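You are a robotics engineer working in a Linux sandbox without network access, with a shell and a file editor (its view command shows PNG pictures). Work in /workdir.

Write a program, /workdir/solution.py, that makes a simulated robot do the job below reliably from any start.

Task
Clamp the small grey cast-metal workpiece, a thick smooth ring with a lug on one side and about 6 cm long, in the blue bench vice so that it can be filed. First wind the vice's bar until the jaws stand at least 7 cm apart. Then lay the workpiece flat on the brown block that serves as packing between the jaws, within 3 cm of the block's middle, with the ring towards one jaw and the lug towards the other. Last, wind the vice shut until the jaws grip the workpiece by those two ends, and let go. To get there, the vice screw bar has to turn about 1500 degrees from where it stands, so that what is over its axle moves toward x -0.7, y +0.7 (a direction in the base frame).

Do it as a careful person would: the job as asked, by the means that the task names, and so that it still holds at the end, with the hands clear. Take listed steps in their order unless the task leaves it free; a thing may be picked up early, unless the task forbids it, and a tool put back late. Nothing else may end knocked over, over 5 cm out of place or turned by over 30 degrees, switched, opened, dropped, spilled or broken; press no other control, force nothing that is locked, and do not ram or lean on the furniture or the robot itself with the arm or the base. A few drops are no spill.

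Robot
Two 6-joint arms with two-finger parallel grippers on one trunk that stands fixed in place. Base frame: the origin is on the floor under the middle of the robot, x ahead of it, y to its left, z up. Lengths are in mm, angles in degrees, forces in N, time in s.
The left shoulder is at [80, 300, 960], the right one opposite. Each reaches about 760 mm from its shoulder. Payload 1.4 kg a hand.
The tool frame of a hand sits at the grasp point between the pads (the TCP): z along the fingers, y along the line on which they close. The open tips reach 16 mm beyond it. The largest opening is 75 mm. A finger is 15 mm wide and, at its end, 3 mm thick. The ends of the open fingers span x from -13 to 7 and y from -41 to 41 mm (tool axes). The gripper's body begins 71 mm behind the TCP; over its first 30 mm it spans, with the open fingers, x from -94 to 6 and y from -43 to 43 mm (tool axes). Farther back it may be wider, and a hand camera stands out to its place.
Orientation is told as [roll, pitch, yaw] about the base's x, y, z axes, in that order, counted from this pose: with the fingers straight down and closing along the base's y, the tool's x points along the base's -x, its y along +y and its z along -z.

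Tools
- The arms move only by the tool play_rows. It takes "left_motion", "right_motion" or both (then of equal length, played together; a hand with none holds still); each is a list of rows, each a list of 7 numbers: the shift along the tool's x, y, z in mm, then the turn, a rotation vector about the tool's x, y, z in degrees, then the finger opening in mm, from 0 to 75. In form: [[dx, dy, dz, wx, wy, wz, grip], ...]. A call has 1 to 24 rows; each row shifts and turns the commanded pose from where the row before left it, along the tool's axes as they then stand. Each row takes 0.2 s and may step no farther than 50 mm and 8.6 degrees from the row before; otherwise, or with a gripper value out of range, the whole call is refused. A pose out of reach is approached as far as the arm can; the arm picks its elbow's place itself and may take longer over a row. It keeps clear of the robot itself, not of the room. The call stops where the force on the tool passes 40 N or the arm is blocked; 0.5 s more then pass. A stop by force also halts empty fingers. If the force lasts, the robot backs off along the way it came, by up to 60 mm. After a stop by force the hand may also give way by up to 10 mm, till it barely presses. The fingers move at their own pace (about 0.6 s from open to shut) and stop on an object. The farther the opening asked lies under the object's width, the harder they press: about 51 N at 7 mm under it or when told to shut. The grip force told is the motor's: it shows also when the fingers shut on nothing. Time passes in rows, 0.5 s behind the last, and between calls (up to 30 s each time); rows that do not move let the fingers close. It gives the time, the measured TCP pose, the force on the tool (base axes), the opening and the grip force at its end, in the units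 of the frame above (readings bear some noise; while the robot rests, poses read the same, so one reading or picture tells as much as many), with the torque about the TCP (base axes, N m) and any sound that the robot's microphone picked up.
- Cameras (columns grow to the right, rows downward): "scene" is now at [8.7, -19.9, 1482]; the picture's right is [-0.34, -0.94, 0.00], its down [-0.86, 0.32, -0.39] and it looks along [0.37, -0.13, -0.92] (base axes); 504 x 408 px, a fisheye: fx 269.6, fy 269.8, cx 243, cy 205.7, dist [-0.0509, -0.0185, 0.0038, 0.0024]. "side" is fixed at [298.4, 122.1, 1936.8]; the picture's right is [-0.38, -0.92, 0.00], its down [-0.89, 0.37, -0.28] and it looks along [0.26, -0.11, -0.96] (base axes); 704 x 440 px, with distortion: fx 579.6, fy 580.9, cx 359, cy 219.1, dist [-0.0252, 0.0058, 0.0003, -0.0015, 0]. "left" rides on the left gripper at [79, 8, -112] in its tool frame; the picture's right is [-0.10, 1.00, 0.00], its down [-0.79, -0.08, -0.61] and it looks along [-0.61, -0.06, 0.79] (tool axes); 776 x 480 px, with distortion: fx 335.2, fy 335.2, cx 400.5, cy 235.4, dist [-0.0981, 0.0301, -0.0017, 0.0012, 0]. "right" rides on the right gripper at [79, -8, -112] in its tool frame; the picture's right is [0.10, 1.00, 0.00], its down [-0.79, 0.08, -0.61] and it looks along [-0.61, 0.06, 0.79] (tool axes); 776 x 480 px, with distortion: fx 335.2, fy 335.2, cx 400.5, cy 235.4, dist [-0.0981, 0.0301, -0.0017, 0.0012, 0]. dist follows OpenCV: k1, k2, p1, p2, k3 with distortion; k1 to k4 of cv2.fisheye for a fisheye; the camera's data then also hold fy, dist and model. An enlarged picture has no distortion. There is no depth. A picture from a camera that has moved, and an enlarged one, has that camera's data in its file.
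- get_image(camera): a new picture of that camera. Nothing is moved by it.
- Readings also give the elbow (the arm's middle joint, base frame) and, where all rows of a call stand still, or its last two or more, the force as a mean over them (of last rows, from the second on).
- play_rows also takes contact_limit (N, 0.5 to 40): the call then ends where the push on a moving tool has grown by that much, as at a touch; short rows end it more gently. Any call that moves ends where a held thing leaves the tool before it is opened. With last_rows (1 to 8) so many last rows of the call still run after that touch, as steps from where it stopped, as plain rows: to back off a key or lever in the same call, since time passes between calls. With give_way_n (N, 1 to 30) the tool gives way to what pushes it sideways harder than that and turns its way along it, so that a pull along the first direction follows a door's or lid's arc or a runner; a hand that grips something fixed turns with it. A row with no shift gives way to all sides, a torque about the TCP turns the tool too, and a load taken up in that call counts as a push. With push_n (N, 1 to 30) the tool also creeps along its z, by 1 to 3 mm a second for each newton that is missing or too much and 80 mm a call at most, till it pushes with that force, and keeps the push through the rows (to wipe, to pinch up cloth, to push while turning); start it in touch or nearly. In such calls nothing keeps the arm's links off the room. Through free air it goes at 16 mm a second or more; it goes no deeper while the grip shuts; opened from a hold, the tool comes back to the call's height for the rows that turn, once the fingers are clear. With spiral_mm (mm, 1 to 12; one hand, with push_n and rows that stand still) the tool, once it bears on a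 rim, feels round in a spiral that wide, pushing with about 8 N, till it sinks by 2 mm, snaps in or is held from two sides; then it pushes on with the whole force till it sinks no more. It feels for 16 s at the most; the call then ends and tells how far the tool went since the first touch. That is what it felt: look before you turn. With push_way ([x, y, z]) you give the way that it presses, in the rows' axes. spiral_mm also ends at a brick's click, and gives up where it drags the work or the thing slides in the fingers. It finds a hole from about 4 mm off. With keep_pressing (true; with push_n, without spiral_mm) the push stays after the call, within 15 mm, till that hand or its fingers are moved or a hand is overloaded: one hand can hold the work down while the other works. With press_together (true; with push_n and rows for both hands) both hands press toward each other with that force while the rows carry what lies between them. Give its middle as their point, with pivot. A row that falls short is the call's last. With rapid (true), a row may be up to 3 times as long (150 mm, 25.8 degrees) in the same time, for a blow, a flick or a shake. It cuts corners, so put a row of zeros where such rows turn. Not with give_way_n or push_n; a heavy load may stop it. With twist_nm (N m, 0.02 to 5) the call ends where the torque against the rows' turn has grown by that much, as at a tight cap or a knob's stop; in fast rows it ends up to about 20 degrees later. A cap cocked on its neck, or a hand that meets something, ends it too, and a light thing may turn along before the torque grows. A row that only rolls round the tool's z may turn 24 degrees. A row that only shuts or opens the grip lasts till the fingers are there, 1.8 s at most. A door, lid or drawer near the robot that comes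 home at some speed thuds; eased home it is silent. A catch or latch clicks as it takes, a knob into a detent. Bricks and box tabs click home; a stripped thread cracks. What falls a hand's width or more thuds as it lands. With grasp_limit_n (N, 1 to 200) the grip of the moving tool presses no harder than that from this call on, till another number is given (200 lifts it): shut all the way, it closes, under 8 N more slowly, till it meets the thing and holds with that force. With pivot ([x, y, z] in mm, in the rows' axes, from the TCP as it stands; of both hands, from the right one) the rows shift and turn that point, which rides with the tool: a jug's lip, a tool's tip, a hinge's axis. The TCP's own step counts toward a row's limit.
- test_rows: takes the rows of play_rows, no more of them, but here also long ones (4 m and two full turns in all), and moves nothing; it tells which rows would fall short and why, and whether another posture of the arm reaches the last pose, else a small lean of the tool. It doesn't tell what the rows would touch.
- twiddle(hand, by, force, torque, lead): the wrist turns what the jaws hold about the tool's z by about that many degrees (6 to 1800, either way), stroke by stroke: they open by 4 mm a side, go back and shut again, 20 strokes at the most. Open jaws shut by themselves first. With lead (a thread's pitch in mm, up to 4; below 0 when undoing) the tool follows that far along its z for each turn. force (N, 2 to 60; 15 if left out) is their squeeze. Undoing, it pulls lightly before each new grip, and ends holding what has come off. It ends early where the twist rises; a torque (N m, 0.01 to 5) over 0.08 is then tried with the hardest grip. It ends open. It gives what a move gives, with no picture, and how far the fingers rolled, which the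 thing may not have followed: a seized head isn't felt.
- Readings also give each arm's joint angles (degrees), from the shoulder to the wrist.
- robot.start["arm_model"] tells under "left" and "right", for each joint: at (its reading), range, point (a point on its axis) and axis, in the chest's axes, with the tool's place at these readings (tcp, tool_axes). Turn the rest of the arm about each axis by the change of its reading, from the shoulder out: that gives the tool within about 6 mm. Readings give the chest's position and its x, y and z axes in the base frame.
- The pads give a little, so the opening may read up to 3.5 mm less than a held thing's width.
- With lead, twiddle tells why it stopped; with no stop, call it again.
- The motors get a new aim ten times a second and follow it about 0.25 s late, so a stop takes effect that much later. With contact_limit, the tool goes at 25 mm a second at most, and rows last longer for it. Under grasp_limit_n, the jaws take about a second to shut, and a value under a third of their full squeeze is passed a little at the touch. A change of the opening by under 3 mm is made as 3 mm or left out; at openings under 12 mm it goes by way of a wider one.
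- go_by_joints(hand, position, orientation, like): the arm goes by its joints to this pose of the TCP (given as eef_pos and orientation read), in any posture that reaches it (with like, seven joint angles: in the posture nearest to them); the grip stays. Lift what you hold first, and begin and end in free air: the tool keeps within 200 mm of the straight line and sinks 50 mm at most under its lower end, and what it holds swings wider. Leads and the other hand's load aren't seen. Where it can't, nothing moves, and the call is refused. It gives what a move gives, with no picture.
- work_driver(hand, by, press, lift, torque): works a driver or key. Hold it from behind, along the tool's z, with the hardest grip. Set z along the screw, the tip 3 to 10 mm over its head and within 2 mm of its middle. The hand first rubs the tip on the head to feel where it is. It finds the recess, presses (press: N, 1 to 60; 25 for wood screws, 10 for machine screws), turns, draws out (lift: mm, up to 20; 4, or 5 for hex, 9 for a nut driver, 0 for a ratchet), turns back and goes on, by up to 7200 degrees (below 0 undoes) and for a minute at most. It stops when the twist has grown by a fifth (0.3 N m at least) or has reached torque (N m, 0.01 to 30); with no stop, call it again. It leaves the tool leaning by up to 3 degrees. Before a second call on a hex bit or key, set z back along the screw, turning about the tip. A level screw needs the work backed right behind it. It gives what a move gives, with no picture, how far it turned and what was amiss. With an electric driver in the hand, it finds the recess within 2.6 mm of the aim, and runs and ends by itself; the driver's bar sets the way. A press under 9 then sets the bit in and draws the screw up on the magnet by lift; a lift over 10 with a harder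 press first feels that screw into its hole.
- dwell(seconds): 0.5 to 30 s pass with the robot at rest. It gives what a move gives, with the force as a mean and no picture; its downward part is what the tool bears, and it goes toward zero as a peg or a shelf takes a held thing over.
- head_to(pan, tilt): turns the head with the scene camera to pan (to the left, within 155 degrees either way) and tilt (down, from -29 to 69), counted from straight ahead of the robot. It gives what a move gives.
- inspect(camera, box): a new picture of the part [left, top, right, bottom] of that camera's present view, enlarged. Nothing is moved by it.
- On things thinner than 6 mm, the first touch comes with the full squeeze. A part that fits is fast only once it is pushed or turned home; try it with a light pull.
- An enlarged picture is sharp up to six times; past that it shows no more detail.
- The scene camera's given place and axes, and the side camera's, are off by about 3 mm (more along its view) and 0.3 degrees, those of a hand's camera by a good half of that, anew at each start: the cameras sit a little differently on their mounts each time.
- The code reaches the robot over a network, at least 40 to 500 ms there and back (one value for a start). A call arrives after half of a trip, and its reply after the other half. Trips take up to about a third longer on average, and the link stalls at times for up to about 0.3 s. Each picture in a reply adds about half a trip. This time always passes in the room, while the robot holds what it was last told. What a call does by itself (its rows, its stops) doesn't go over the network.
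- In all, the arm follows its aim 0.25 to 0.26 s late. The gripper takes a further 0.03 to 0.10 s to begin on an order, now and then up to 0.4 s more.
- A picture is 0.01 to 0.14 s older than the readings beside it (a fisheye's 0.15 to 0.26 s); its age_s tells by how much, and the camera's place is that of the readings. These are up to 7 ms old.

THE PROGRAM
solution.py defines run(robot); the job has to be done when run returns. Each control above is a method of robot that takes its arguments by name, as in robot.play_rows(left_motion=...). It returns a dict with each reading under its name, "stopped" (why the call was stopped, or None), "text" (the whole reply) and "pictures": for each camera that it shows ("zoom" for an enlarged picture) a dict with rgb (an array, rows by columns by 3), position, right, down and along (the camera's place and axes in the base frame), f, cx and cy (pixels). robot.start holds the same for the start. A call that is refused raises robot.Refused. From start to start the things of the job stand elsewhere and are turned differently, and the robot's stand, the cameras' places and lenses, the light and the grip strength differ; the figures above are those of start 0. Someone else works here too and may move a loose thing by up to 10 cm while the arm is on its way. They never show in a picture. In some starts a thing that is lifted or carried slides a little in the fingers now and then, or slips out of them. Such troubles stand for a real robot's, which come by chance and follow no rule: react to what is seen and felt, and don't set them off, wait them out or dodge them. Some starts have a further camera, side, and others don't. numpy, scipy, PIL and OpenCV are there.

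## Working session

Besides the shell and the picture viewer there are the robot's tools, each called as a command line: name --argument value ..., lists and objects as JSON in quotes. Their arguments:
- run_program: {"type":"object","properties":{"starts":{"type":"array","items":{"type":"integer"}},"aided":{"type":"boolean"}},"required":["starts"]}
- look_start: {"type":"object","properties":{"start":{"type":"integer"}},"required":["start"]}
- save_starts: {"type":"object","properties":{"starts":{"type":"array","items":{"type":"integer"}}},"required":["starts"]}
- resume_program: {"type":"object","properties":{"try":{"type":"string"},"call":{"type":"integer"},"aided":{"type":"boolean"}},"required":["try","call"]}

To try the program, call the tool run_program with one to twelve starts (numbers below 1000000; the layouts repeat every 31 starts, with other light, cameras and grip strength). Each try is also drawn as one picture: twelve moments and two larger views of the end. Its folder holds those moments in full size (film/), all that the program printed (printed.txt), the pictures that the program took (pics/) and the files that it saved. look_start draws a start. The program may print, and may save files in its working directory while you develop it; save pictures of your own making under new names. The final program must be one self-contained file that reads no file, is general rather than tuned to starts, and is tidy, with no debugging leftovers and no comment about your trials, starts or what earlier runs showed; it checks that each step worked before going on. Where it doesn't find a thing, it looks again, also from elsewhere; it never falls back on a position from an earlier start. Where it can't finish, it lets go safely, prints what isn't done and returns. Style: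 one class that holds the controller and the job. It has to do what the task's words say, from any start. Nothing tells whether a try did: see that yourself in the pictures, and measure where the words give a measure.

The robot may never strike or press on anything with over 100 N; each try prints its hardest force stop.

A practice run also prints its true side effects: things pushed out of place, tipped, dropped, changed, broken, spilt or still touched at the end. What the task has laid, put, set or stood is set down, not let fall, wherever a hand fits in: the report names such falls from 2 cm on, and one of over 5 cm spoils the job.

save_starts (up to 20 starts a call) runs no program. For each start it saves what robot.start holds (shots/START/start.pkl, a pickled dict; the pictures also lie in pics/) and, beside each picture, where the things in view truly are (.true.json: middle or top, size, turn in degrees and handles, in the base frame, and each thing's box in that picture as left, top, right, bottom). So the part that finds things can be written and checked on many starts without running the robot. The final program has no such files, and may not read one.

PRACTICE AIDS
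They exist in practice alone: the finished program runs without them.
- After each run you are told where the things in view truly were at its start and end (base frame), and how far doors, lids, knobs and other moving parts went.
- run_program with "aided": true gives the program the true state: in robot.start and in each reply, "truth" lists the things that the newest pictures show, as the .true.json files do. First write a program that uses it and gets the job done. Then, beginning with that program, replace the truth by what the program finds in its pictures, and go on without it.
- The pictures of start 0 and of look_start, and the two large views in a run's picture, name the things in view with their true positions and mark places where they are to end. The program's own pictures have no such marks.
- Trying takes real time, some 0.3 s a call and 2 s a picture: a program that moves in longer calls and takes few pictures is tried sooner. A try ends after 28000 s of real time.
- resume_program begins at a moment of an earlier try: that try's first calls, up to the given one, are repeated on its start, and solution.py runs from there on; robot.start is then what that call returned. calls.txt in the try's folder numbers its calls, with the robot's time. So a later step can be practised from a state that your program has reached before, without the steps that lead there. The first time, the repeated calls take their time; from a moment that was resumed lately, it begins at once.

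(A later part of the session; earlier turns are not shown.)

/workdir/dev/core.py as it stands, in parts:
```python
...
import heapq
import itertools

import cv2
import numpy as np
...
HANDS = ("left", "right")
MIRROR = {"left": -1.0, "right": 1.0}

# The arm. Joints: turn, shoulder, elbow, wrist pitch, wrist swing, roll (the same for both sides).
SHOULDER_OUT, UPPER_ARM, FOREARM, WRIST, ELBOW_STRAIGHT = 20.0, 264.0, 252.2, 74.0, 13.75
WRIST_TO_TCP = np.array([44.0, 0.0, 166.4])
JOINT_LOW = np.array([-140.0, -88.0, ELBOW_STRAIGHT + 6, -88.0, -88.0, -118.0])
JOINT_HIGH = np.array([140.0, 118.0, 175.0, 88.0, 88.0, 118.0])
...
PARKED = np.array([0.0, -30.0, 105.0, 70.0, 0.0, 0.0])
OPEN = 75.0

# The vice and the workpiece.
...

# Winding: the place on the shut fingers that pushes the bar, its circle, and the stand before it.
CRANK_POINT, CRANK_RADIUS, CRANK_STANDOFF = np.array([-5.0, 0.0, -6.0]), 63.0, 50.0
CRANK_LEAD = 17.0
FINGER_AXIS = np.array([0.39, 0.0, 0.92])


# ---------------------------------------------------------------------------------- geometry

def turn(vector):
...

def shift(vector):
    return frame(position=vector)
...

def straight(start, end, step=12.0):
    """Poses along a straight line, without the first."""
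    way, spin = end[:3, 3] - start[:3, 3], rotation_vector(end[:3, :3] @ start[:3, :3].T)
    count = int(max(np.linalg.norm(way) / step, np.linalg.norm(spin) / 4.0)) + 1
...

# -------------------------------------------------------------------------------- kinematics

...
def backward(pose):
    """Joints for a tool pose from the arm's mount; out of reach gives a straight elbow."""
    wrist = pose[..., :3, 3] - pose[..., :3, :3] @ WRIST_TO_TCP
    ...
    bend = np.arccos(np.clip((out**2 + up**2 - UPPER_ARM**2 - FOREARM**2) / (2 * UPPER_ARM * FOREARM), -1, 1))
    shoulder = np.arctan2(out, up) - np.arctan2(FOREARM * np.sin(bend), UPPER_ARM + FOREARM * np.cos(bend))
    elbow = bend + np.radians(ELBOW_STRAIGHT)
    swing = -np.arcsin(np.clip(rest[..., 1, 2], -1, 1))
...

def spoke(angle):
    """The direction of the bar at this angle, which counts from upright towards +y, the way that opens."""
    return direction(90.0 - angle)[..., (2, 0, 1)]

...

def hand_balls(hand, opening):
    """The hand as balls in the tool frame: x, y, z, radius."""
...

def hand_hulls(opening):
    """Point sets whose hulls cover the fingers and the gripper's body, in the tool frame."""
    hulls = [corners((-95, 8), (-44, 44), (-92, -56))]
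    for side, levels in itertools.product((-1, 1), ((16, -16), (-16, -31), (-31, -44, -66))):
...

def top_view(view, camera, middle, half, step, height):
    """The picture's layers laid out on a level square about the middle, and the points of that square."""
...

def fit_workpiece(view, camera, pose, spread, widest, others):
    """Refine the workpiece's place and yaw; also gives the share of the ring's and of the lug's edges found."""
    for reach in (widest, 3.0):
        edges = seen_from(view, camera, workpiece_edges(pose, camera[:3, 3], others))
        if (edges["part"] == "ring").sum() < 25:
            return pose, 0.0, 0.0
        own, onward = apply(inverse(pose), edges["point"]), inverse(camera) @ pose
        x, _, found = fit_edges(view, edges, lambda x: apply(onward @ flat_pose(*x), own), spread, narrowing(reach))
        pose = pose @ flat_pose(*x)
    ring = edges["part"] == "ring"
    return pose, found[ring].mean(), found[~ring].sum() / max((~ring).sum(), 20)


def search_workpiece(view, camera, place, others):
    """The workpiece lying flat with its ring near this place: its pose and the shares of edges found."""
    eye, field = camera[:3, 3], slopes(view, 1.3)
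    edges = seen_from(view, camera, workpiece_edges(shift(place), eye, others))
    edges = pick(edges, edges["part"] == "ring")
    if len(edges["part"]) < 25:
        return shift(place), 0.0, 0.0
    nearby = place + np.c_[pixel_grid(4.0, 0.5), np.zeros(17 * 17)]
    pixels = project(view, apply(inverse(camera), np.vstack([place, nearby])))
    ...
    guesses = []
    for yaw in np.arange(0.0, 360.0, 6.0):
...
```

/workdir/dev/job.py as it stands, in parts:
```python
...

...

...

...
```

View /workdir/v/m.png

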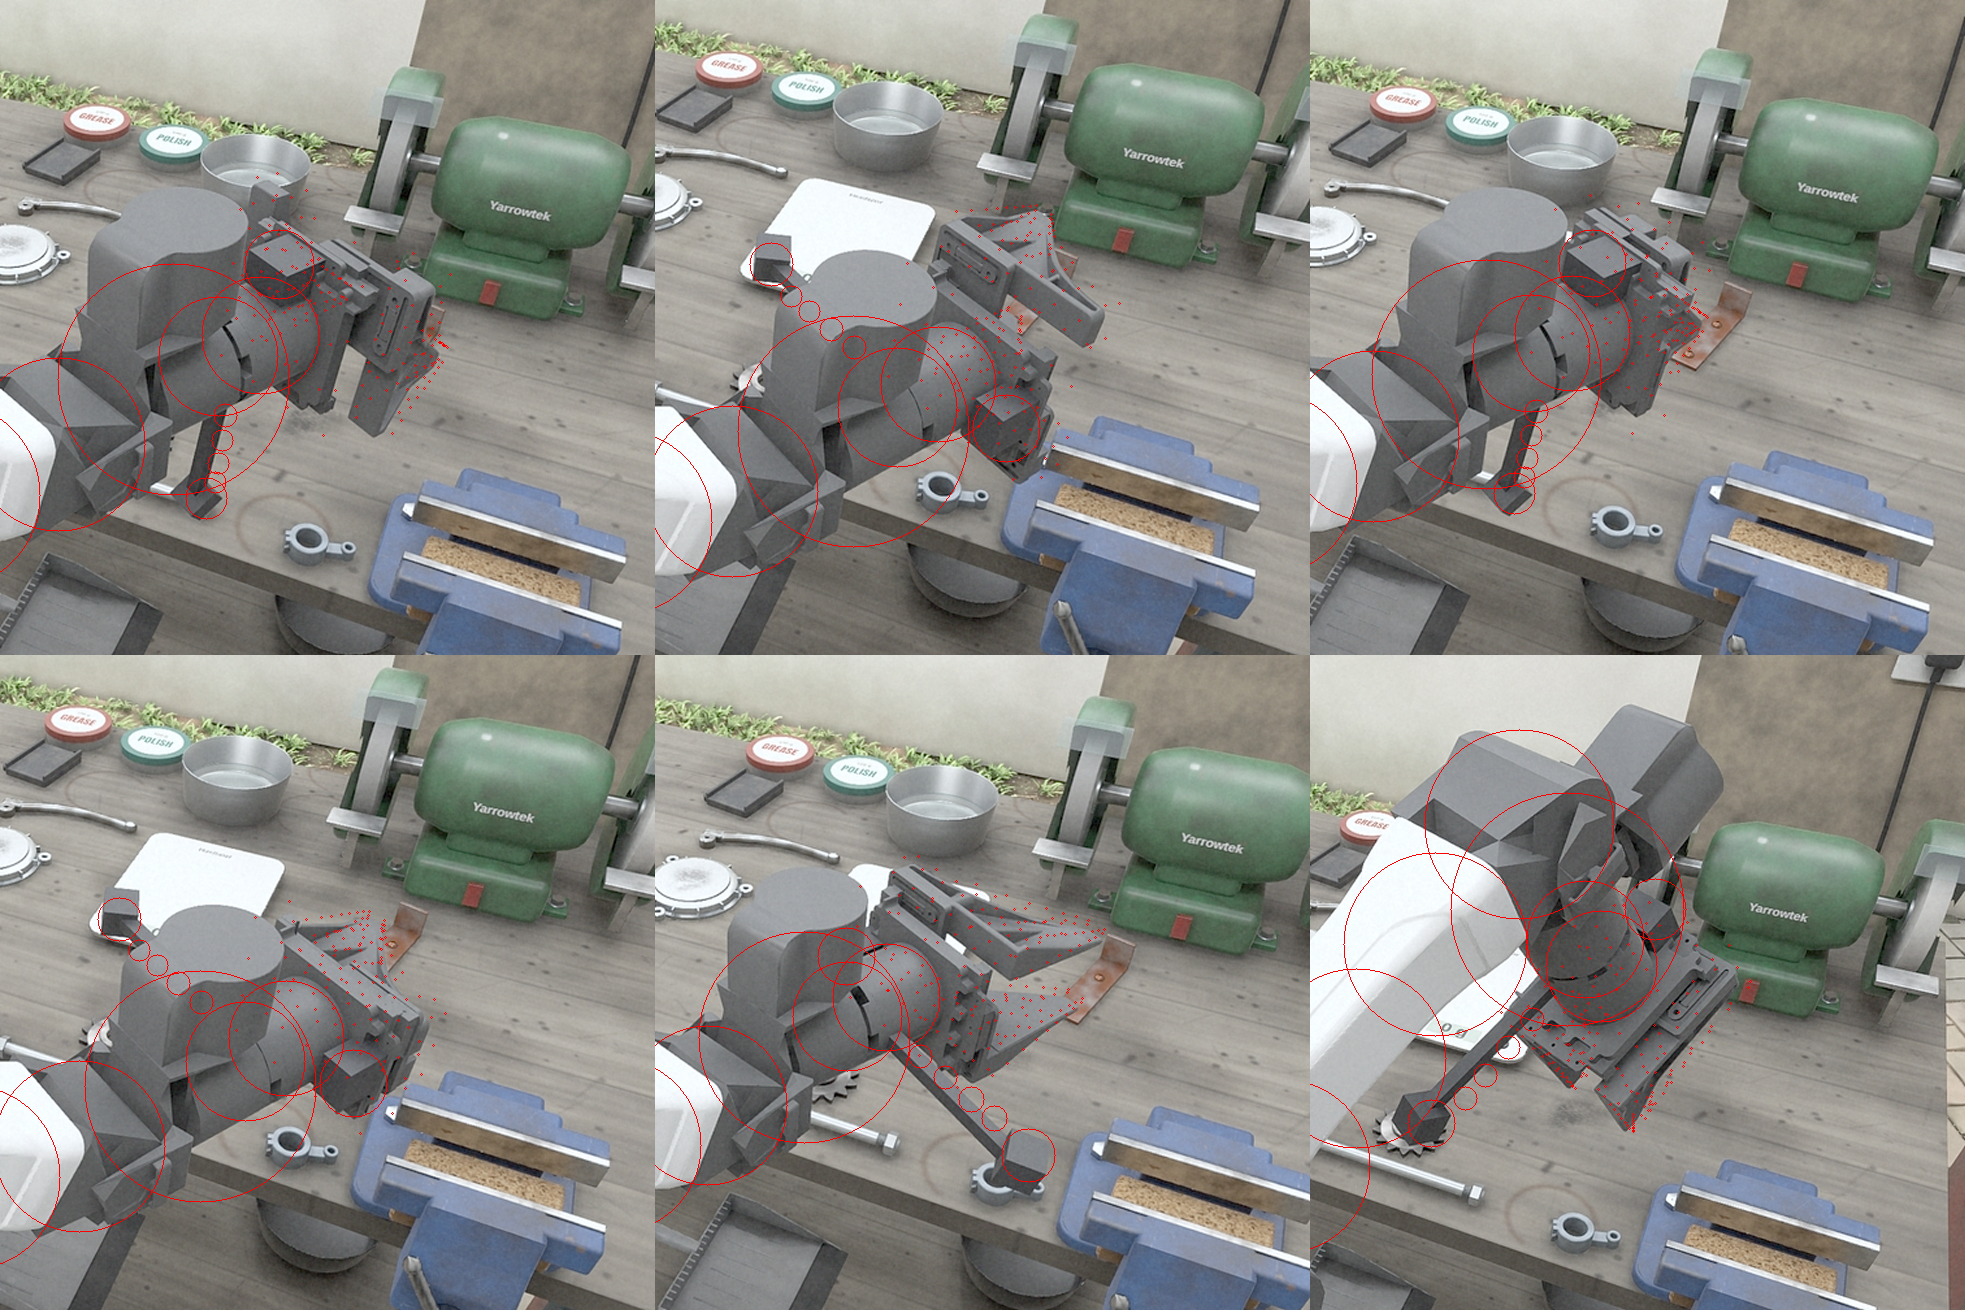

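```bash
cd /workdir && python3 - <<'EOF'
p='dev/core.py';s=open(p).read()
s=s.replace("ELBOW_STRAIGHT + 6,","ELBOW_STRAIGHT + 8,")
s=s.replace('''    """Joints for a tool pose from the arm's mount; out of reach gives a straight elbow."""''','''    """Joints for a tool pose from the arm's mount; out of reach gives the arm at full stretch towards it."""''')
s=s.replace('''-1, 1))
    shoulder = ''','''-1, 1))
    bend = np.maximum(bend, np.radians(JOINT_LOW[2] - ELBOW_STRAIGHT))
    shoulder = ''')
s=s.replace('''def shift(vector):''','''def difference(pose, other):
    """The shift and the turn, in the common frame, that lead from the other pose to this one."""
    return np.concatenate([(pose - other)[:3, 3], rotation_vector(pose[:3, :3] @ other[:3, :3].T)])


def displaced(pose, six):
    return frame(turn(six[..., 3:]) @ pose[..., :3, :3], pose[..., :3, 3] + six[..., :3])


def lever_matrix(pose):
    """Takes a small move given in the pose's own frame to the same move in the outer frame."""
    rotation = pose[:3, :3]
    return np.block([[rotation, np.radians(np.cross(pose[:3, 3], rotation.T).T)], [np.zeros((3, 3)), rotation]])


def shift(vector):''')
a=s.index('    way, spin = end');b=s.index('# -------------------------------------------------------------------------------- kinematics')
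s=s[:a]+'''    way = difference(end, start)
    count = int(max(np.linalg.norm(way[:3]) / step, np.linalg.norm(way[3:]) / 4.0)) + 1
    return displaced(start, np.arange(1, count + 1)[:, None] / count * way)


def pinch_pose(place, azimuth, tilt, lift):
    """The tool about a ring that lies at this place, with the fingertips lift above what it lies on."""
    rotation = hand_turn(azimuth, tilt)
    height = lift - (rotation @ (TIP_CORNER - PINCH_POINT))[..., 2]
    return frame(rotation, place + np.multiply.outer(height, UP) - rotation @ PINCH_POINT)


def drawn_back(pose):
    """The offset from which the empty hand comes in to this pose."""
    return 30.0 * UP - 60.0 * pose[..., :3, 2]


'''+s[b:]
s=s.replace('''def straight(start, end, step=12.0):''','''def straight(start, end, step=8.0):''')
s=s.replace('''MIRROR = {"left": -1.0, "right": 1.0}
''','''MIRROR = {"left": -1.0, "right": 1.0}
UP = np.array([0.0, 0.0, 1.0])
''')
s=s.replace('''OPEN = 75.0
''','''OPEN, AJAR = 75.0, 50.0
TIP_CORNER, TIP_MIDDLE, PINCH_POINT = np.array([[6.5, 0.0, 16.0], [0.8, 0.0, 16.0], [0.0, 0.0, 8.0]])
''')
s=s.replace('''# Winding: the place''','''# Pinching: the hand's headings and leans that are tried, and the fingertips' heights over the support.
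AZIMUTHS = np.arange(0.0, 360.0, 10.0)
TILTS = np.array([10.0, 20.0, 30.0, 38.0, 45.0, 51.0, 57.0, 63.0, 69.0])
LIFTS = (4.0, 9.0)
CLUTTER_HEIGHT = 21.0

# Winding: the place''')
a=s.index('def hand_balls(');b=s.index('def hand_hulls(')
s=s[:a]+'''def carriage(opening, side):
    return corners((-94, -35), side * (opening / 2 + np.array([0, 42])), (-52, -75))


def hand_balls(hand, opening):
    """The hand as balls in the tool frame: x, y, z, radius. The fingertips may come nearer to things than the rest."""
    balls = []
    for z in (16, 10, 4, -4, -12, -21, -31, -44, -56):
        back, thickness = finger_section(z)
        for x in np.linspace(back, 6.5, 2 + int(-back / 18)):
            balls += [(x, side * (opening / 2 + y), z, np.interp(z, (-40, 10), (0, -3)))
                      for side in (-1, 1) for y in (0, thickness)]
    body = [corners((-94, -60, -27, 7), (-43, -14, 14, 43), (-62, -88)), carriage(opening, 1), carriage(opening, -1)]
    balls += [(*point, 0) for point in np.vstack(body)]
    balls += [(-44, 0, -105, 32), (-44, 0, -135, 32), (-44, 0, -166, 60), (-88, 0, -100, 18)]
    balls += [(x, 0, -128, 7) for x in (5, 25, 45, 62)] + [(85.5, -8 * MIRROR[hand], -120.5, 13)]
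    return np.array(balls, float)


'''+s[b:]
s=s.replace('''hulls = [corners((-95, 8), (-44, 44), (-92, -56))]''','''hulls = [corners((-95, 8), (-44, 44), (-92, -56)), carriage(opening, 1), carriage(opening, -1)]''')
s=s.replace('''

def spoke(angle):''','''WORKPIECE_POINTS = np.vstack([piece["points"] for piece in WORKPIECE])
WORKPIECE_BALLS = np.array([(0, 0, 9, 20), (25, 0, 4, 7), (35, 0, 6, 8)], float)


def spoke(angle):''')
a=s.index('def fit_workpiece(');b=s.index('def search_workpiece(')
s=s[:a]+'''def fit_workpiece(view, camera, pose, spread, widest, others):
    """Refine the workpiece's pose; gives it with the picture's information and the shares of edges found."""
    for reach in (widest, 3.0):
        edges = seen_from(view, camera, workpiece_edges(pose, camera[:3, 3], others))
        if (edges["part"] == "ring").sum() < 25:
            return Sighting(pose, np.zeros((6, 6)), 0.0, 0.0)
        own, onward = apply(inverse(pose), edges["point"]), inverse(camera) @ pose
        x, information, found = fit_edges(view, edges, lambda x: apply(onward @ small_move(x), own), spread,
                                          narrowing(reach))
        pose = pose @ small_move(x)
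    ring = edges["part"] == "ring"
    return Sighting(pose, information, found[ring].mean(), found[~ring].sum() / max((~ring).sum(), 20))


def best_of(sightings, pose):
    return max(sightings, key=lambda seen: seen.ring + 0.5 * seen.lug, default=Sighting(pose, np.zeros((6, 6)), 0.0, 0.0))


def track_workpiece(view, camera, pose, reach, turns, spread, others):
    """The workpiece within reach mm of this pose across the line of sight, and turned by about one of the turns."""
    pixel_size = apply(inverse(camera), [pose[:3, 3]])[0, 2] / view["f"]
    blur = max(1.3, 0.7 / pixel_size)
    field, offsets, guesses = slopes(view, blur), pixel_grid(reach / pixel_size, blur), []
    for vector in turns:
        turned = pose @ frame(turn(vector))
        edges = seen_from(view, camera, workpiece_edges(turned, camera[:3, 3], others))
        if len(edges["part"]) > 25:
            scores = agreement(field, edges, offsets)
            guesses.append((scores.max(), shift(camera[:3, :2] @ offsets[scores.argmax()] * pixel_size) @ turned))
    guesses.sort(key=lambda guess: -guess[0])
    return best_of([fit_workpiece(view, camera, guess, spread, 4 * blur, others) for _, guess in guesses[:3]], pose)


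'''+s[b:]
s=s.replace('''    """The workpiece lying flat with its ring near this place: its pose and the shares of edges found."""''','''    """The workpiece lying flat, turned any way, with its ring near this place."""''')
s=s.replace('''        return shift(place), 0.0, 0.0
''','''        return best_of([], shift(place))
''')
s=s.replace('''    fits = [fit_workpiece(view, camera, pose, variances(3, 3, 0.01, 6), 4.0, others) for _, pose in guesses[:3]]
    return max(fits, key=lambda fit: fit[1] + fit[2], default=(shift(place), 0.0, 0.0))''','''    return best_of([fit_workpiece(view, camera, pose, LYING, 4.0, others) for _, pose in guesses[:3]], shift(place))''')
s=s.replace('''def top_view(''','''LYING = variances(3, 3, 0.01, 0.01, 0.01, 6)


def top_view(''')
s=s.replace('''import itertools
''','''import itertools
from collections import namedtuple
''')
s=s.replace('''FINGER_AXIS = np.array([0.39, 0.0, 0.92])
''','''FINGER_AXIS = np.array([0.39, 0.0, 0.92])

Sighting = namedtuple("Sighting", "pose information ring lug")
Station = namedtuple("Station", "hand place azimuth tilt lift way")
''')
open(p,'w').write(s)

p='dev/job.py';s=open(p).read()
s=s.replace('''        self.lag = {hand: np.zeros(6) for hand in HANDS}
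''','''        self.wish = dict(self.aim)
        self.lag = {hand: np.zeros(6) for hand in HANDS}
        self.held = {hand: None for hand in HANDS}
''')
s=s.replace('''        self.clutter = []
''','''        self.crank, self.finger = None, 0.0
        self.piece = None
        self.clutter, self.stages, self.stations = None, [], {}
''')
s=s.replace('''return self.aim[hand] - self.lag[hand] + self.error[hand][:6]''','''return self.wish[hand] + self.error[hand][:6]''')
a=s.index('        aims = np.vstack([self.aim[hand], np.atl');b=s.index('        aims = np.vstack([aims] + ')
s=s[:a]+'''        wishes = np.atleast_2d(path) - self.error[hand][:6]
        aims = np.clip(backward(displaced(forward(wishes), self.lag[hand])), JOINT_LOW, JOINT_HIGH)
        aims = self.paced(np.vstack([self.aim[hand], aims]), speed)
        self.wish[hand] = wishes[-1]
'''+s[b:]
s=s.replace('''self.aim[hand], self.lag[hand] = self.read_joints(hand), np.zeros(6)
''','''self.aim[hand] = self.wish[hand] = self.read_joints(hand)
                self.lag[hand] = np.zeros(6)
''')
s=s.replace(".max(1) / 10.0]",".max(1) / 8.0]")
a=s.index('    def settle(');b=s.index('    def set_opening(')
s=s[:a]+'''    def slide(self, hand, pose, speed=15.0):
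        """Take the tool straight to this pose in the vice frame."""
        self.move(hand, self.solve(hand, straight(self.tool(hand, self.target(hand)), pose)), speed)

    def approach(self, hand, pose, parts=(0.45, 0.75), tolerance=1.5, tries=4):
        """Slide to this pose in stages, leading the soft arm by as much as it was last seen to trail."""
        start = self.tool(hand)
        for number, part in enumerate([*parts] + [1.0] * tries):
            miss = difference(self.tool(hand, self.solve(hand, pose)), self.tool(hand))
            if number > len(parts) and np.linalg.norm(miss * (1, 1, 1, 2, 2, 2)) < 1.3 * tolerance:
                break
            self.lag[hand] = difference(forward(self.aim[hand]), forward(self.read_joints(hand)))
            self.wish[hand] = self.read_joints(hand)
            self.slide(hand, displaced(start, part * difference(pose, start)), 9.0)

'''+s[b:]
s=s.replace('''    def set_opening(self, hand, opening, **limits):
        self.move(hand, self.target(hand), opening=opening, rest=1, **limits)''','''    def set_opening(self, hand, opening):
        self.move(hand, self.target(hand), opening=opening, rest=1)''')
s=s.replace('''def move(self, hand, path, speed=40.0, opening=None, rest=0, **limits):
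        """Go through these true joint postures at no more than speed mm a row; gives why it stopped, if it did."""''','''def move(self, hand, path, speed=40.0, opening=None, rest=0):
        """Go through these true joint postures at no more than speed mm a row."""''')
s=s.replace(''': rows}, **limits)''',''': rows})''')
s=s.replace('''                return self.reading["stopped"]
        return None
''','''                raise RuntimeError(self.reading["stopped"])
''')
s=s.replace('''        balls = hand_balls(hand, opening)
''','''        balls = hand_balls(hand, opening)
        if self.held[hand] is not None:
            load = np.c_[apply(self.held[hand], WORKPIECE_BALLS[:, :3]), WORKPIECE_BALLS[:, 3]]
            balls = np.vstack([hand_balls(hand, 2 * RING_RADIUS), load])
''')
s=s.replace('''        return (distance_to(pieces, middles) - radii).min(-1)

''','''        return (np.minimum(distance_to(pieces, middles), self.from_clutter(middles)) - radii).min(-1)

    def from_clutter(self, points):
        """The distance of each point from the loose things on the bench."""
        if self.clutter is None:
            return np.full(points.shape[:-1], 1e3)
        corner, step, distances = self.clutter
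        cells = np.clip(((points[..., :2] - corner) / step).round().astype(int), 0, len(distances) - 1)
        aside, above = distances[cells[..., 1], cells[..., 0]], points[..., 2] - CLUTTER_HEIGHT
        return np.where(aside > 0, np.hypot(aside, np.maximum(above, 0.0)), above)

''')
s=s.replace('''for back in (40, 90)]
''','''for back in (40, 90)]
            raised = [shift(up * UP) @ self.tool(hand, end) for up in (50, 110)]
            stops += [self.solve(hand, pose @ shift((0.0, 0.0, -back))) for pose in raised for back in (0, 40)]
''')
a=s.index('        way = self.route(hand, goal)');b=s.index('    def park(')
s=s[:a]+'''        way = self.route(hand, goal)
        self.lag[hand] = np.zeros(6)
        self.move(hand, way, speed)

'''+s[b:]
a=s.index('        """From the start, straight up');b=s.index('    # ------------------------------------------------------------------------------- looking')
s=s[:a]+'''        """From the start: shut the fingers, draw back, then go up and out of the scene camera's way."""
        for hand in HANDS:
            start, self.home[hand][0] = self.tool(hand), self.joints(hand)[0]
            outward = (start[:3, 3] - self.mount[hand]) * (1.0, 1.0, 0.0)
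            back = -unit(outward) * np.clip(np.linalg.norm(outward) - 230.0, 0.0, 70.0)
            poses = np.array([shift(back + 10.0 * UP) @ start, shift(back + 110.0 * UP) @ start])
            self.set_opening(hand, 0.0)
            self.move(hand, np.vstack([self.solve(hand, poses), self.home[hand]]))

'''+s[b:]
s=s.replace("self.clearance(hand, homes, OPEN, cone)","self.clearance(hand, homes, AJAR, cone)")
a=s.index('    def correct_errors(');b=s.index('    # ------------------------------------------------------------------------------- winding')
s=s[:a]+'''    def correct_errors(self, hand, slope, miss, information, looseness):
        """Kalman step on the arm's errors, given a measured miss, the information on it and the landmark's own doubt."""
        information = np.linalg.solve(np.eye(6) + information @ looseness, information)
        self.doubt[hand] = np.linalg.inv(np.linalg.inv(self.doubt[hand]) + slope.T @ information @ slope)
        self.error[hand] = self.error[hand] + self.doubt[hand] @ slope.T @ information @ miss

    def sight_vice(self, hand):
        """Take a picture with the hand's camera and learn from the vice in it where the hand truly is."""
        view, on_tool = self.hand_view(hand)
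        moved = min(np.linalg.norm(self.read_joints(hand) - self.sighted_at[hand]) / 60.0, 1.0)
        self.doubt[hand] = self.doubt[hand] + moved * variances(0.1, 0.2, 0.2, 0.5, 0.5, 0.5, 1.5, 1.5, 1.5)
        self.sighted_at[hand] = self.read_joints(hand)
        camera, slope = self.camera_model(hand, on_tool)
        masked = dict(view, hidden=view["hidden"].copy())
        if self.held[hand] is not None:
            hide(masked, [apply(inverse(on_tool) @ self.held[hand], WORKPIECE_POINTS)], 0.03)
        seen, information, found = fit_hand_camera(masked, camera, slope @ self.doubt[hand] @ slope.T, self.fixtures())
        if found > 0.55:
            self.correct_errors(hand, slope, six_of(inverse(camera) @ seen), information,
                                variances(0.5, 0.5, 0.5, 0.1, 0.1, 0.1))
        return view, on_tool

    def fixtures(self):
        return vice_pieces(self.gap, self.bar) + BENCH

    def sight_workpiece(self, hand):
        """Where the workpiece lies as this hand sees it; it serves as a landmark for the arm's errors, too."""
        view, on_tool = self.sight_vice(hand)
        camera, slope = self.camera_model(hand, on_tool)
        slope = -lever_matrix(inverse(self.piece) @ camera) @ slope
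        looseness = variances(2.5, 2.5, 1.0, 0.3, 0.3, 3.0)
        spread = slope @ self.doubt[hand] @ slope.T + looseness
        reach = min(3.0 * np.sqrt(spread[:3, :3].trace() / 3) + 4.0, 36.0)
        seen = track_workpiece(view, camera, self.piece, reach, np.outer((-12, 0, 12), UP), spread, self.fixtures())
        if seen.ring < 0.6:
            raise RuntimeError("the workpiece is not where it was seen")
        self.correct_errors(hand, slope, six_of(inverse(self.piece) @ seen.pose), seen.information, looseness)
        pose = self.tool(hand) @ on_tool @ inverse(camera) @ seen.pose
        middle = apply(pose, [UP * RING_HEIGHT / 2])[0]
        return flat_pose(*middle - UP * RING_HEIGHT / 2, heading(pose[:3, 0]))

    def sight_load(self, hand):
        """See how the workpiece sits in the fingers."""
        view, on_tool = self.sight_vice(hand)
        tool = self.tool(hand)
        closing = self.held[hand][1, :3]
        turns = [pitch * closing + yaw * UP for pitch in (-12, 0, 12) for yaw in (-12, 0, 12)]
        along_pads = lever_matrix(frame(self.held[hand][:3, :3].T))
        spread = along_pads @ variances(4, 1, 4, 1, 5, 1) @ along_pads.T + variances(0, 0, 0, 0, 0, 4)
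        return track_workpiece(view, tool @ on_tool, tool @ self.held[hand], 10.0, turns, spread, self.fixtures())

    def find_workpiece(self):
        """Look for the workpiece where it last was, then all over the bench and on the block."""
        places = [np.array([x, y, 0.0]) for x in (90.0, 280.0) for y in (-130.0, 180.0, 370.0, 560.0)]
        last = np.array([60.0, 120.0, 0.0]) if self.piece is None else self.piece[:3, 3]
        places.append(np.array([-self.gap / 2, 0.0, BLOCK_TOP]))
        places.sort(key=lambda place: np.linalg.norm(place - last))
        for place in places:
            view, camera = self.look_at(place + 10.0 * UP, 125.0)
            seen = self.spot_workpiece(view, camera, place)
            if seen.ring > 0.65 and seen.lug > 0.5:
                self.piece = seen.pose
                return
        raise RuntimeError("the workpiece was not found")

    def spot_workpiece(self, view, camera, place):
        candidates = ring_candidates(view, camera, place, 55.0 if place[2] else 150.0, place[2], 3)
        return best_of([search_workpiece(view, camera, ring, self.fixtures()) for ring in candidates], shift(place))

    def survey_bench(self):
        """Map the other loose things, which differ from the wood in tint, and choose free places to set the workpiece on."""
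        middle, half, step = np.array([130.0, 200.0]), 380.0, 2.0
        view, camera = self.look_at((*middle, 0.0), 300.0)
        back = inverse(camera)
        hide(view, [apply(back, piece["points"]) for piece in vice_pieces(self.gap, self.bar)], 0.008)
        open_to_view = top_view(view, camera, middle, half, step, 8.0)[2]
        hide(view, [apply(back @ self.piece, WORKPIECE_POINTS)], 0.005)
        layers, points, visible = top_view(view, camera, middle, half, step, 8.0)
        on_bench = distance_to(BENCH, points - 40.0 * UP) < -16.0
        tint = cv2.GaussianBlur(layers[..., 0], (0, 0), 1.0)
        tint -= np.median(tint[visible & on_bench])
        taken = ((tint > 0.028) | (tint < -0.055)) & visible & on_bench
        taken = cv2.morphologyEx(taken.astype(np.uint8), cv2.MORPH_OPEN, np.ones((3, 3), np.uint8))
        self.clutter = (middle - half, step, step * cv2.distanceTransform(1 - taken, cv2.DIST_L2, 5))
        free = (open_to_view & on_bench & (taken == 0)).astype(np.uint8)
        room = np.minimum(step * cv2.distanceTransform(free, cv2.DIST_L2, 5), distance_to(vice_pieces(self.gap), points))
        reach = np.min([np.linalg.norm(points - self.mount_pose(hand)[:3, 3], axis=-1) for hand in HANDS], axis=0)
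        badness = np.maximum(reach, 560.0) + 0.3 * np.linalg.norm(points, axis=-1) + 4.0 * np.maximum(62.0 - room, 0.0)
        badness[room < 32.0] = np.inf
        self.stages, self.stations = [], {}
        while len(self.stages) < 4 and np.isfinite(badness.min()):
            self.stages.append(points.reshape(-1, 3)[badness.argmin()] * (1.0, 1.0, 0.0))
            badness[np.linalg.norm(points - self.stages[-1], axis=-1) < 30.0] = np.inf

'''+s[b:]
s=s.replace('''            self.settle(hand)
            self.sight_vice(hand)
        self.slide(hand, stand)
        self.settle(hand)
        return self.slide(''','''            self.sight_vice(hand)
        self.approach(hand, stand, (), 3.0)
        self.slide(''')
s=s.replace('''force = 1000.0 * twist / CRANK_RADIUS * spoke(angles + 90.0)''','''force = 1000.0 / CRANK_RADIUS * (twist * spoke(angles + 90.0) + 0.6 * abs(twist) * spoke(angles))''')
s+='''
    # ------------------------------------------------------------- planning the workpiece's moves

    def pose_costs(self, hand, poses, opening):
        """For each tool pose, how tight it is for the joints, the reach and the things about; endless if it won't do."""
        joints = self.solve(hand, poses)
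        costs, possible = np.full(joints.shape[:-1], np.inf), self.room_in_joints(hand, joints) > 0.1
        joints = joints[possible]
        slack = (UPPER_ARM + FOREARM) * (1.0 - np.cos(np.radians(joints[:, 2] - ELBOW_STRAIGHT) / 2))
        room = joint_room(joints + (0, 0, 1, 0, 0, 0) * np.maximum(90.0 - joints[:, 2:3], 0.0))
        clear = self.clearance(hand, joints, opening, self.fixtures())
        tightness = 8.0 * np.exp(-slack / 7.0) + 8.0 * np.exp(-room / 5.0) + 20.0 * np.exp(-np.maximum(clear, 0) / 3.0)
        costs[possible] = np.where(clear > 2.5, tightness, np.inf)
        return costs

    def station_table(self, place, offset=0.0):
        """For each hand, azimuth and tilt: the cost of pinching the ring at this place, the lift and the way out."""
        azimuths, tilts = np.meshgrid(AZIMUTHS + offset, TILTS, indexing="ij")
        costs, lifts = np.full((2, *tilts.shape), np.inf), np.zeros((2, *tilts.shape))
        ways, parts = np.zeros((2, *tilts.shape, 3)), np.array([0.2, 0.5, 1.0])[:, None, None]
        for number, hand in enumerate(HANDS):
            inward = (self.mount_pose(hand)[:3, 3] - place) * (place[2] < BLOCK_TOP / 2, 1.0, 0.0)
            for lift in LIFTS:
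                poses = pinch_pose(place, azimuths, tilts, lift)
                base = self.pose_costs(hand, poses, AJAR) + 0.8 * (lift - LIFTS[0]) + np.abs(tilts - 30.0) / 25.0
                cells = np.nonzero(base < costs[number])
                poses, base = poses[cells], base[cells]
                base += 0.4 * self.pose_costs(hand, shift(parts * drawn_back(poses)) @ poses, AJAR).max(0)
                for aside in (0.0, 30.0, 70.0):
                    way = 48.0 * UP + aside * unit(inward)
                    total = base + aside / 50.0 + 0.4 * self.pose_costs(hand, shift(parts * way) @ poses, 36.0).max(0)
                    better = total < costs[number][cells]
                    chosen = (number, cells[0][better], cells[1][better])
                    costs[chosen], lifts[chosen], ways[chosen] = total[better], lift, way
        return costs, lifts, ways

    def lying_costs(self, place):
        """For each yaw, how tightly the workpiece would lie at this place."""
        points = apply(frame(turn_about(2, AZIMUTHS), place + 7.0 * UP), WORKPIECE_POINTS)
        walls = [piece for piece in vice_pieces(self.gap) if piece["part"] != "block"]
        room = np.minimum(distance_to(walls, points), self.from_clutter(points)).min(1)
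        return np.where(room > 4.5, 10.0 * np.exp(-np.maximum(room, 0) / 4.0), np.inf)

    def plan_move(self):
        """The first pick and put of the cheapest series that leaves the workpiece along the screw on the block.

        Also gives that series' cost, and for each free place on the bench the usual cost from there on.
        """
        offset = (LUG_END + EAR_END) / 2
        on_block = [(np.array([-self.gap / 2 - sense * offset, y, BLOCK_TOP]), (1 - sense) * len(AZIMUTHS) // 4)
                    for y in (0.0, 18.0, -18.0) for sense in (1, -1)]
        places = [place for place, _ in on_block] + self.stages
        for place in places:
            if tuple(place) not in self.stations:
                self.stations[tuple(place)] = self.station_table(place)
        tables = [self.stations[tuple(place)] for place in places]
        yaw = heading(self.piece[:3, 0])
        here = self.station_table(self.piece[:3, 3], yaw)
        # Axes: place, hand, the workpiece's yaw, the hand's azimuth from that yaw, tilt.
        steps = np.arange(len(AZIMUTHS))
        stations = np.array([table[0] for table in tables])[:, :, (steps[:, None] + steps) % len(steps)]
        skew = np.abs(wrap(AZIMUTHS, 180.0))[:, None]
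        pinching = 10.0 + np.where(skew < 51.0, np.maximum(skew - 25.0, 0.0) ** 2 / 90.0, np.inf)
        tipping = np.abs(TILTS[:, None] - TILTS)
        tipping = np.where(tipping < 14.0, 0.25 * tipping, np.inf)
        lying = np.array([self.lying_costs(place) for place in places])
        onward = np.full(lying.shape, np.inf)
        for number, (place, goal) in enumerate(on_block):
            onward[number, goal] = 0.1 * abs(place[1]) + 1.5 * (goal > 0)
        for _ in range(5):
            putting = stations + (lying + onward)[:, None, :, None, None]
            carrying = pinching + (putting.min((0, 2))[..., None, :] + tipping).min(-1)
            onward = np.minimum(onward, (stations + carrying[:, None]).min((1, 3, 4)))
        totals = here[0] + carrying
        side, turned, lean = first = np.unravel_index(totals.argmin(), totals.shape)
        choices = putting[:, side, :, turned] + tipping[lean]
        number, laid, put_lean = np.unravel_index(choices.argmin(), choices.shape)
        second = (side, (laid + turned) % len(steps), put_lean)
        pick = Station(HANDS[side], self.piece[:3, 3], yaw + AZIMUTHS[turned], TILTS[lean], here[1][first], here[2][first])
        put = Station(HANDS[side], places[number], AZIMUTHS[second[1]], TILTS[put_lean],
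                      tables[number][1][second], tables[number][2][second])
        return pick, put, AZIMUTHS[laid], totals.min(), np.minimum(onward[len(on_block):], 150.0).mean(1)

    # ------------------------------------------------------------------------ moving the workpiece

    def pick_up(self, station):
        hand = station.hand
        pose = pinch_pose(*station[1:5])
        self.opening[hand] = AJAR
        self.travel(hand, self.solve(hand, shift(drawn_back(pose)) @ pose))
        seen = self.sight_workpiece(hand)
        turned = wrap(heading(seen[:3, 0]) - heading(self.piece[:3, 0]))
        if np.linalg.norm(seen[:3, 3] - self.piece[:3, 3]) > 12.0 or abs(turned) > 12.0:
            raise RuntimeError("the workpiece has been moved")
        pose = pinch_pose(seen[:3, 3], *station[2:5])
        self.approach(hand, pose)
        held = inverse(self.tool(hand)) @ seen
        self.set_opening(hand, 0.0)
        if not 28.0 < self.reading[hand + "_finger_gap"] < 42.0:
            raise RuntimeError("the fingers did not shut on the ring")
        self.held[hand] = shift((0.0, -held[1, 3], 0.0)) @ held
        self.lag[hand] = np.zeros(6)
        self.slide(hand, shift(station.way) @ pose, 9.0)

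    def setting_pose(self, station, yaw):
        """The tool's pose that sets the workpiece, as it sits in the fingers, on the station's place at this yaw."""
        pose, held = pinch_pose(*station[1:5]), self.held[station.hand]
        pose = frame(turn_about(2, yaw - heading((pose @ held)[:3, 0]))) @ pose
        ring = apply(pose @ held, [UP * RING_HEIGHT / 2])[0]
        lowest = min(apply(pose @ held, WORKPIECE_POINTS)[:, 2].min() - 0.6,
                     apply(pose, [TIP_CORNER])[0, 2] - station.lift + 1.0)
        return shift(station.place - (*ring[:2], lowest)) @ pose

    def put_down(self, station, yaw):
        hand = station.hand
        self.travel(hand, self.solve(hand, shift(station.way) @ self.setting_pose(station, yaw)), 25.0)
        seen = self.sight_load(hand)
        pose = self.setting_pose(station, yaw)
        self.approach(hand, shift(0.85 * station.way) @ pose, (), 2.5)
        self.approach(hand, pose, tries=2)
        laid = self.tool(hand) @ self.held[hand]
        self.held[hand] = None
        self.set_opening(hand, AJAR)
        self.piece = flat_pose(*apply(laid, [UP * RING_HEIGHT / 2])[0, :2], station.place[2], heading(laid[:3, 0]))
        self.slide(hand, shift(drawn_back(pose)) @ pose, 9.0)
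'''
open(p,'w').write(s)
EOF
cat > dev/t_plan.py <<'EOF'
from off import *
np.set_printoptions(precision=0,suppress=True,linewidth=200)
L=pickle.load(open('/workdir/runs/008_start4/log.pkl','rb'));e=L[-1]
ref=offline(4);vars(ref).update({k:v for k,v in e['state'].items() if k in('vice','scene_to_vice','gap','bar')})
v=view_of(e['reply']['pictures']['zoom'])
def prepared(s,gap=75.):
    j=offline(s);j.wish=dict(j.aim);j.gap=gap;j.bar=90.
    j.look_at=lambda *a:(dict(v,hidden=v['hidden'].copy()),ref.scene_to_vice@camera_pose(v))
    j.piece=inverse(ref.vice)@wp_T(truth(4));j.survey_bench()
    j.piece=inverse(j.vice)@wp_T(truth(s));j.piece[2,3]=0
    return j
def show(st): return '%s %s az%.0f t%.0f l%.0f w%.0f'%(st.hand[0],st.place,wrap(st.azimuth),st.tilt,st.lift,np.hypot(*st.way[:2]))
if __name__=='__main__':
  for s in [int(a) for a in sys.argv[1:]] or range(31):
    j=prepared(s);t=time.time();out=[]
    print(s,'yaw %.0f'%heading(j.piece[:3,0]),'stages',[tuple(p[:2].astype(int).tolist()) for p in j.stages],end=' ')
    for k in range(5):
        pick,put,yaw,cost,st=j.plan_move()
        if k==0: print(st,'%.1fs'%(time.time()-t))
        if not np.isfinite(cost):
            print('    none')
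            if k: break
            j.piece=flat_pose(*j.stages[st.argmin()],heading(j.piece[:3,0]));continue
        print('    %.0f:'%cost,show(pick),'->',show(put),'yaw',yaw)
        j.piece=flat_pose(*put.place,yaw)
        if put.place[2] and yaw%180==0: break
EOF
OMP_NUM_THREADS=1 python3 dev/t_plan.py
```

```text
0 yaw -86 stages [(66, 150), (96, 152), (74, 178), (104, 180)] [51. 53. 50. 52.] 0.4s
    56: l [168. 100.   0.] az-46 t51 l4 w0 -> l [ 74. 178.   0.] az-120 t51 l4 w0 yaw 200.0
    36: r [ 74. 178.   0.] az10 t69 l4 w30 -> r [-28.   0.  92.] az-10 t57 l9 w30 yaw 180.0
1 yaw -74 stages [(66, 174), (60, 144), (88, 154), (90, 192)] [28. 31. 31. 29.] 0.4s
    25: l [ 27. 142.   0.] az-74 t45 l4 w0 -> l [-48.  18.  92.] az0 t45 l4 w30 yaw 0.0
2 yaw 125 stages [(66, 150), (96, 152), (126, 150), (74, 178)] [50. 48. 95. 50.] 0.4s
    60: r [165.  80.   0.] az105 t51 l4 w30 -> r [ 66. 150.   0.] az120 t57 l9 w30 yaw 140.0
    25: l [ 66. 150.   0.] az-10 t57 l4 w0 -> l [-28.   0.  92.] az30 t45 l4 w0 yaw 180.0
3 yaw -13 stages [(66, 174), (84, 150), (90, 192), (56, 142)] [33. 42. 35. 35.] 0.4s
    39: l [ 55. 121.   0.] az-33 t45 l4 w0 -> l [ 66. 174.   0.] az-10 t45 l4 w0 yaw 10.0
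    23: r [ 66. 174.   0.] az10 t51 l4 w30 -> r [-48.   0.  92.] az0 t38 l4 w0 yaw 0.0
4 yaw -132 stages [(66, 174), (60, 144), (88, 154), (90, 192)] [55. 58. 65. 57.] 0.3s
    none
    30: l [ 66. 174.   0.] az18 t51 l4 w30 -> l [-28.   0.  92.] az-30 t51 l9 w30 yaw 180.0
5 yaw -118 stages [(66, 174), (60, 144), (88, 154), (90, 192)] [103. 103. 110. 107.] 0.3s
    none
    60: l [ 66. 174.   0.] az12 t63 l4 w0 -> l [ 66. 174.   0.] az-40 t63 l4 w0 yaw 190.0
    34: l [ 66. 174.   0.] az0 t57 l4 w0 -> l [-28.  18.  92.] az-10 t57 l9 w70 yaw 180.0
6 yaw -92 stages [(66, 174), (60, 144), (88, 154), (90, 192)] [51. 55. 64. 53.] 0.3s
    71: l [ 35. 180.   0.] az-62 t51 l4 w0 -> l [ 66. 174.   0.] az0 t51 l4 w0 yaw 330.0
    53: l [ 66. 174.   0.] az-40 t57 l4 w0 -> l [ 60. 144.   0.] az-10 t57 l4 w0 yaw 0.0
    37: r [ 60. 144.   0.] az0 t57 l9 w30 -> r [-48.   0.  92.] az0 t45 l4 w0 yaw 0.0
7 yaw 11 stages [(66, 150), (96, 152), (74, 178), (104, 180)] [51. 53. 51. 52.] 0.4s
    71: l [148.  83.   0.] az-29 t51 l4 w30 -> l [ 74. 178.   0.] az10 t51 l4 w0 yaw 50.0
    48: l [ 74. 178.   0.] az-120 t51 l4 w0 -> l [ 66. 150.   0.] az0 t51 l4 w0 yaw 170.0
    31: r [ 66. 150.   0.] az-10 t69 l4 w30 -> r [-28.   0.  92.] az0 t57 l9 w70 yaw 180.0
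8 yaw -91 stages [(66, 174), (60, 144), (88, 154), (90, 192)] [55. 58. 65. 57.] 0.3s
    83: l [106. 199.   0.] az-41 t51 l4 w30 -> l [ 66. 174.   0.] az-60 t51 l4 w30 yaw 250.0
    51: l [ 66. 174.   0.] az20 t51 l4 w30 -> l [ 66. 174.   0.] az-40 t51 l4 w0 yaw 190.0
    23: l [ 66. 174.   0.] az0 t51 l4 w0 -> l [-28.  18.  92.] az-10 t51 l4 w30 yaw 180.0
9 yaw -147 stages [(66, 174), (60, 144), (88, 154), (90, 192)] [55. 58. 65. 57.] 0.3s
    27: l [ 70. 154.   0.] az3 t51 l4 w0 -> l [-28.   0.  92.] az-30 t51 l9 w30 yaw 180.0
10 yaw -173 stages [(66, 174), (60, 144), (88, 154), (90, 192)] [51. 55. 64. 53.] 0.3s
    27: r [ 61. 193.   0.] az7 t63 l4 w30 -> r [-28.   0.  92.] az0 t51 l4 w0 yaw 180.0
11 yaw 22 stages [(66, 174), (60, 144), (88, 154), (90, 192)] [54. 58. 65. 57.] 0.3s
    78: l [ 64. 147.   0.] az-28 t51 l4 w0 -> l [ 66. 174.   0.] az20 t51 l4 w30 yaw 70.0
    50: l [ 66. 174.   0.] az-60 t51 l4 w30 -> l [ 66. 174.   0.] az10 t51 l4 w0 yaw 140.0
    23: l [ 66. 174.   0.] az-50 t51 l4 w0 -> l [-28.  18.  92.] az-10 t51 l4 w30 yaw 180.0
12 yaw -154 stages [(66, 150), (74, 178), (96, 152), (96, 198)] [34. 32. 43. 33.] 0.4s
    22: r [ 76. 147.   0.] az6 t45 l4 w0 -> r [-28.   0.  92.] az-20 t38 l4 w0 yaw 180.0
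13 yaw -121 stages [(66, 150), (96, 152), (74, 178), (126, 150)] [18. 19. 18. 19.] 0.5s
    19: l [139. 185.   0.] az39 t30 l4 w0 -> l [-28.   0.  92.] az-20 t30 l4 w0 yaw 180.0
14 yaw 124 stages [(66, 174), (60, 144), (88, 154), (90, 192)] [28. 31. 31. 29.] 0.4s
    36: l [141. 162.   0.] az-26 t51 l4 w0 -> l [ 66. 174.   0.] az10 t51 l4 w0 yaw 160.0
    20: l [ 66. 174.   0.] az-30 t51 l4 w0 -> l [-28.   0.  92.] az-10 t51 l4 w0 yaw 180.0
15 yaw -128 stages [(66, 150), (96, 152), (74, 178), (126, 150)] [19. 19. 18. 20.] 0.5s
    28: l [176. 136.   0.] az12 t38 l4 w0 -> l [-28.   0.  92.] az-40 t45 l4 w0 yaw 180.0
16 yaw 91 stages [(66, 150), (74, 178), (96, 152), (96, 198)] [53. 43. 66. 49.] 0.3s
    72: l [118. 233.   0.] az-39 t57 l9 w30 -> l [ 66. 150.   0.] az0 t63 l4 w0 yaw 130.0
    32: r [ 66. 150.   0.] az-10 t57 l4 w30 -> r [-28.   0.  92.] az40 t45 l4 w0 yaw 180.0
17 yaw 128 stages [(108, 236), (66, 174), (98, 202), (136, 244)] [66. 67. 68. 68.] 0.3s
    none
    55: l [108. 236.   0.] az-72 t45 l4 w0 -> l [ 66. 174.   0.] az-30 t45 l4 w0 yaw 170.0
    40: r [ 66. 174.   0.] az-10 t69 l4 w30 -> r [-28.  18.  92.] az0 t63 l9 w70 yaw 180.0
18 yaw 2 stages [(66, 174), (60, 144), (88, 154), (90, 192)] [103. 103. 110. 107.] 0.3s
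    175: l [ 94. 201.   0.] az2 t63 l4 w0 -> l [ 66. 174.   0.] az-40 t63 l4 w0 yaw 320.0
    158: l [ 66. 174.   0.] az10 t63 l4 w0 -> l [-28.  18.  92.] az-10 t57 l9 w70 yaw 300.0
    118: r [-28.  18.  92.] az-10 t51 l4 w70 -> r [-48. -18.  92.] az10 t45 l9 w0 yaw 320.0
    78: r [-48. -18.  92.] az-10 t45 l9 w30 -> r [-48. -18.  92.] az10 t45 l9 w0 yaw 340.0
    39: r [-48. -18.  92.] az-10 t45 l9 w30 -> r [-48.   0.  92.] az10 t45 l9 w0 yaw 0.0
19 yaw 161 stages [(66, 150), (96, 152), (74, 178), (126, 150)] [19. 19. 18. 20.] 0.5s
    18: l [205. 164.   0.] az-29 t30 l4 w0 -> l [-28.   0.  92.] az-10 t30 l4 w0 yaw 180.0
20 yaw -115 stages [(66, 150), (74, 178), (96, 152), (96, 198)] [53. 43. 66. 49.] 0.3s
    83: l [ 41. 130.   0.] az-65 t57 l9 w30 -> l [ 74. 178.   0.] az10 t63 l4 w30 yaw 320.0
    44: l [ 74. 178.   0.] az-40 t63 l4 w0 -> l [ 66. 150.   0.] az0 t63 l4 w0 yaw 0.0
    26: r [ 66. 150.   0.] az0 t57 l4 w0 -> r [-48.   0.  92.] az0 t45 l4 w0 yaw 0.0
21 yaw -101 stages [(66, 174), (84, 150), (90, 192), (56, 142)] [33. 42. 35. 35.] 0.4s
    none
    56: l [ 66. 174.   0.] az-61 t51 l4 w0 -> l [ 66. 174.   0.] az10 t51 l4 w0 yaw 330.0
    38: l [ 66. 174.   0.] az-40 t45 l4 w0 -> l [ 66. 174.   0.] az0 t45 l4 w0 yaw 10.0
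    23: r [ 66. 174.   0.] az10 t51 l4 w30 -> r [-48.   0.  92.] az0 t38 l4 w0 yaw 0.0
22 yaw 141 stages [(66, 174), (84, 150), (90, 192), (56, 142)] [33. 42. 35. 35.] 0.4s
    23: l [ 87. 129.   0.] az-49 t51 l4 w0 -> l [-28.  18.  92.] az-10 t51 l4 w30 yaw 180.0
23 yaw 25 stages [(66, 150), (74, 178), (96, 152), (96, 198)] [38. 31. 47. 33.] 0.3s
    none
    30: l [ 74. 178.   0.] az15 t45 l4 w30 -> l [-48.   0.  92.] az-10 t45 l9 w30 yaw 0.0
24 yaw -157 stages [(108, 236), (66, 174), (98, 202), (136, 244)] [67. 67. 68. 68.] 0.3s
    62: l [113. 131.   0.] az-17 t63 l4 w30 -> l [ 66. 174.   0.] az-40 t63 l4 w0 yaw 180.0
    41: r [ 66. 174.   0.] az0 t69 l4 w30 -> r [-28.  18.  92.] az0 t63 l9 w70 yaw 180.0
25 yaw -24 stages [(66, 174), (60, 144), (88, 154), (90, 192)] [54. 58. 65. 57.] 0.3s
    103: l [143. 218.   0.] az-14 t57 l9 w30 -> l [ 66. 174.   0.] az-40 t57 l4 w0 yaw 310.0
    78: l [ 66. 174.   0.] az0 t51 l4 w0 -> l [ 66. 174.   0.] az-60 t51 l4 w30 yaw 250.0
    51: l [ 66. 174.   0.] az20 t51 l4 w30 -> l [ 66. 174.   0.] az-40 t51 l4 w0 yaw 190.0
    23: l [ 66. 174.   0.] az0 t51 l4 w0 -> l [-28.  18.  92.] az-10 t51 l4 w30 yaw 180.0
26 yaw -20 stages [(66, 174), (60, 144), (88, 154), (90, 192)] [51. 55. 64. 53.] 0.3s
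    57: l [114. 249.   0.] az-30 t51 l4 w30 -> l [ 60. 144.   0.] az-10 t51 l4 w0 yaw 0.0
    37: r [ 60. 144.   0.] az0 t57 l9 w30 -> r [-48.   0.  92.] az0 t45 l4 w0 yaw 0.0
27 yaw -143 stages [(66, 174), (60, 144), (88, 154), (90, 192)] [150. 150. 150. 150.] 0.3s
    none
    none
28 yaw 45 stages [(66, 150), (96, 152), (126, 150), (74, 178)] [50. 48. 95. 50.] 0.4s
    160: r [145. 132.   0.] az85 t51 l4 w0 -> r [126. 150.   0.] az100 t51 l4 w70 yaw 60.0
    129: r [126. 150.   0.] az90 t51 l9 w0 -> r [126. 150.   0.] az100 t51 l4 w70 yaw 70.0
    89: r [126. 150.   0.] az90 t51 l9 w0 -> r [-48. -18.  92.] az140 t45 l4 w0 yaw 120.0
    47: l [-48. -18.  92.] az-10 t38 l9 w0 -> l [-28. -18.  92.] az10 t38 l4 w0 yaw 140.0
    19: l [-28. -18.  92.] az-20 t38 l4 w0 -> l [-28.   0.  92.] az20 t38 l4 w0 yaw 180.0
29 yaw -8 stages [(66, 174), (60, 144), (88, 154), (90, 192)] [55. 58. 65. 57.] 0.3s
    106: l [156. 248.   0.] az-8 t57 l9 w30 -> l [ 66. 174.   0.] az-40 t57 l4 w0 yaw 320.0
    78: l [ 66. 174.   0.] az10 t51 l4 w0 -> l [ 66. 174.   0.] az-60 t51 l4 w30 yaw 250.0
    51: l [ 66. 174.   0.] az20 t51 l4 w30 -> l [ 66. 174.   0.] az-40 t51 l4 w0 yaw 190.0
    23: l [ 66. 174.   0.] az0 t51 l4 w0 -> l [-28.  18.  92.] az-10 t51 l4 w30 yaw 180.0
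30 yaw 87 stages [(66, 150), (74, 178), (96, 152), (96, 198)] [53. 43. 66. 49.] 0.3s
    59: l [ 76. 133.   0.] az-43 t63 l4 w30 -> l [ 66. 150.   0.] az0 t63 l4 w0 yaw 130.0
    33: r [ 66. 150.   0.] az-10 t57 l4 w30 -> r [-28.   0.  92.] az40 t45 l4 w0 yaw 180.0
```

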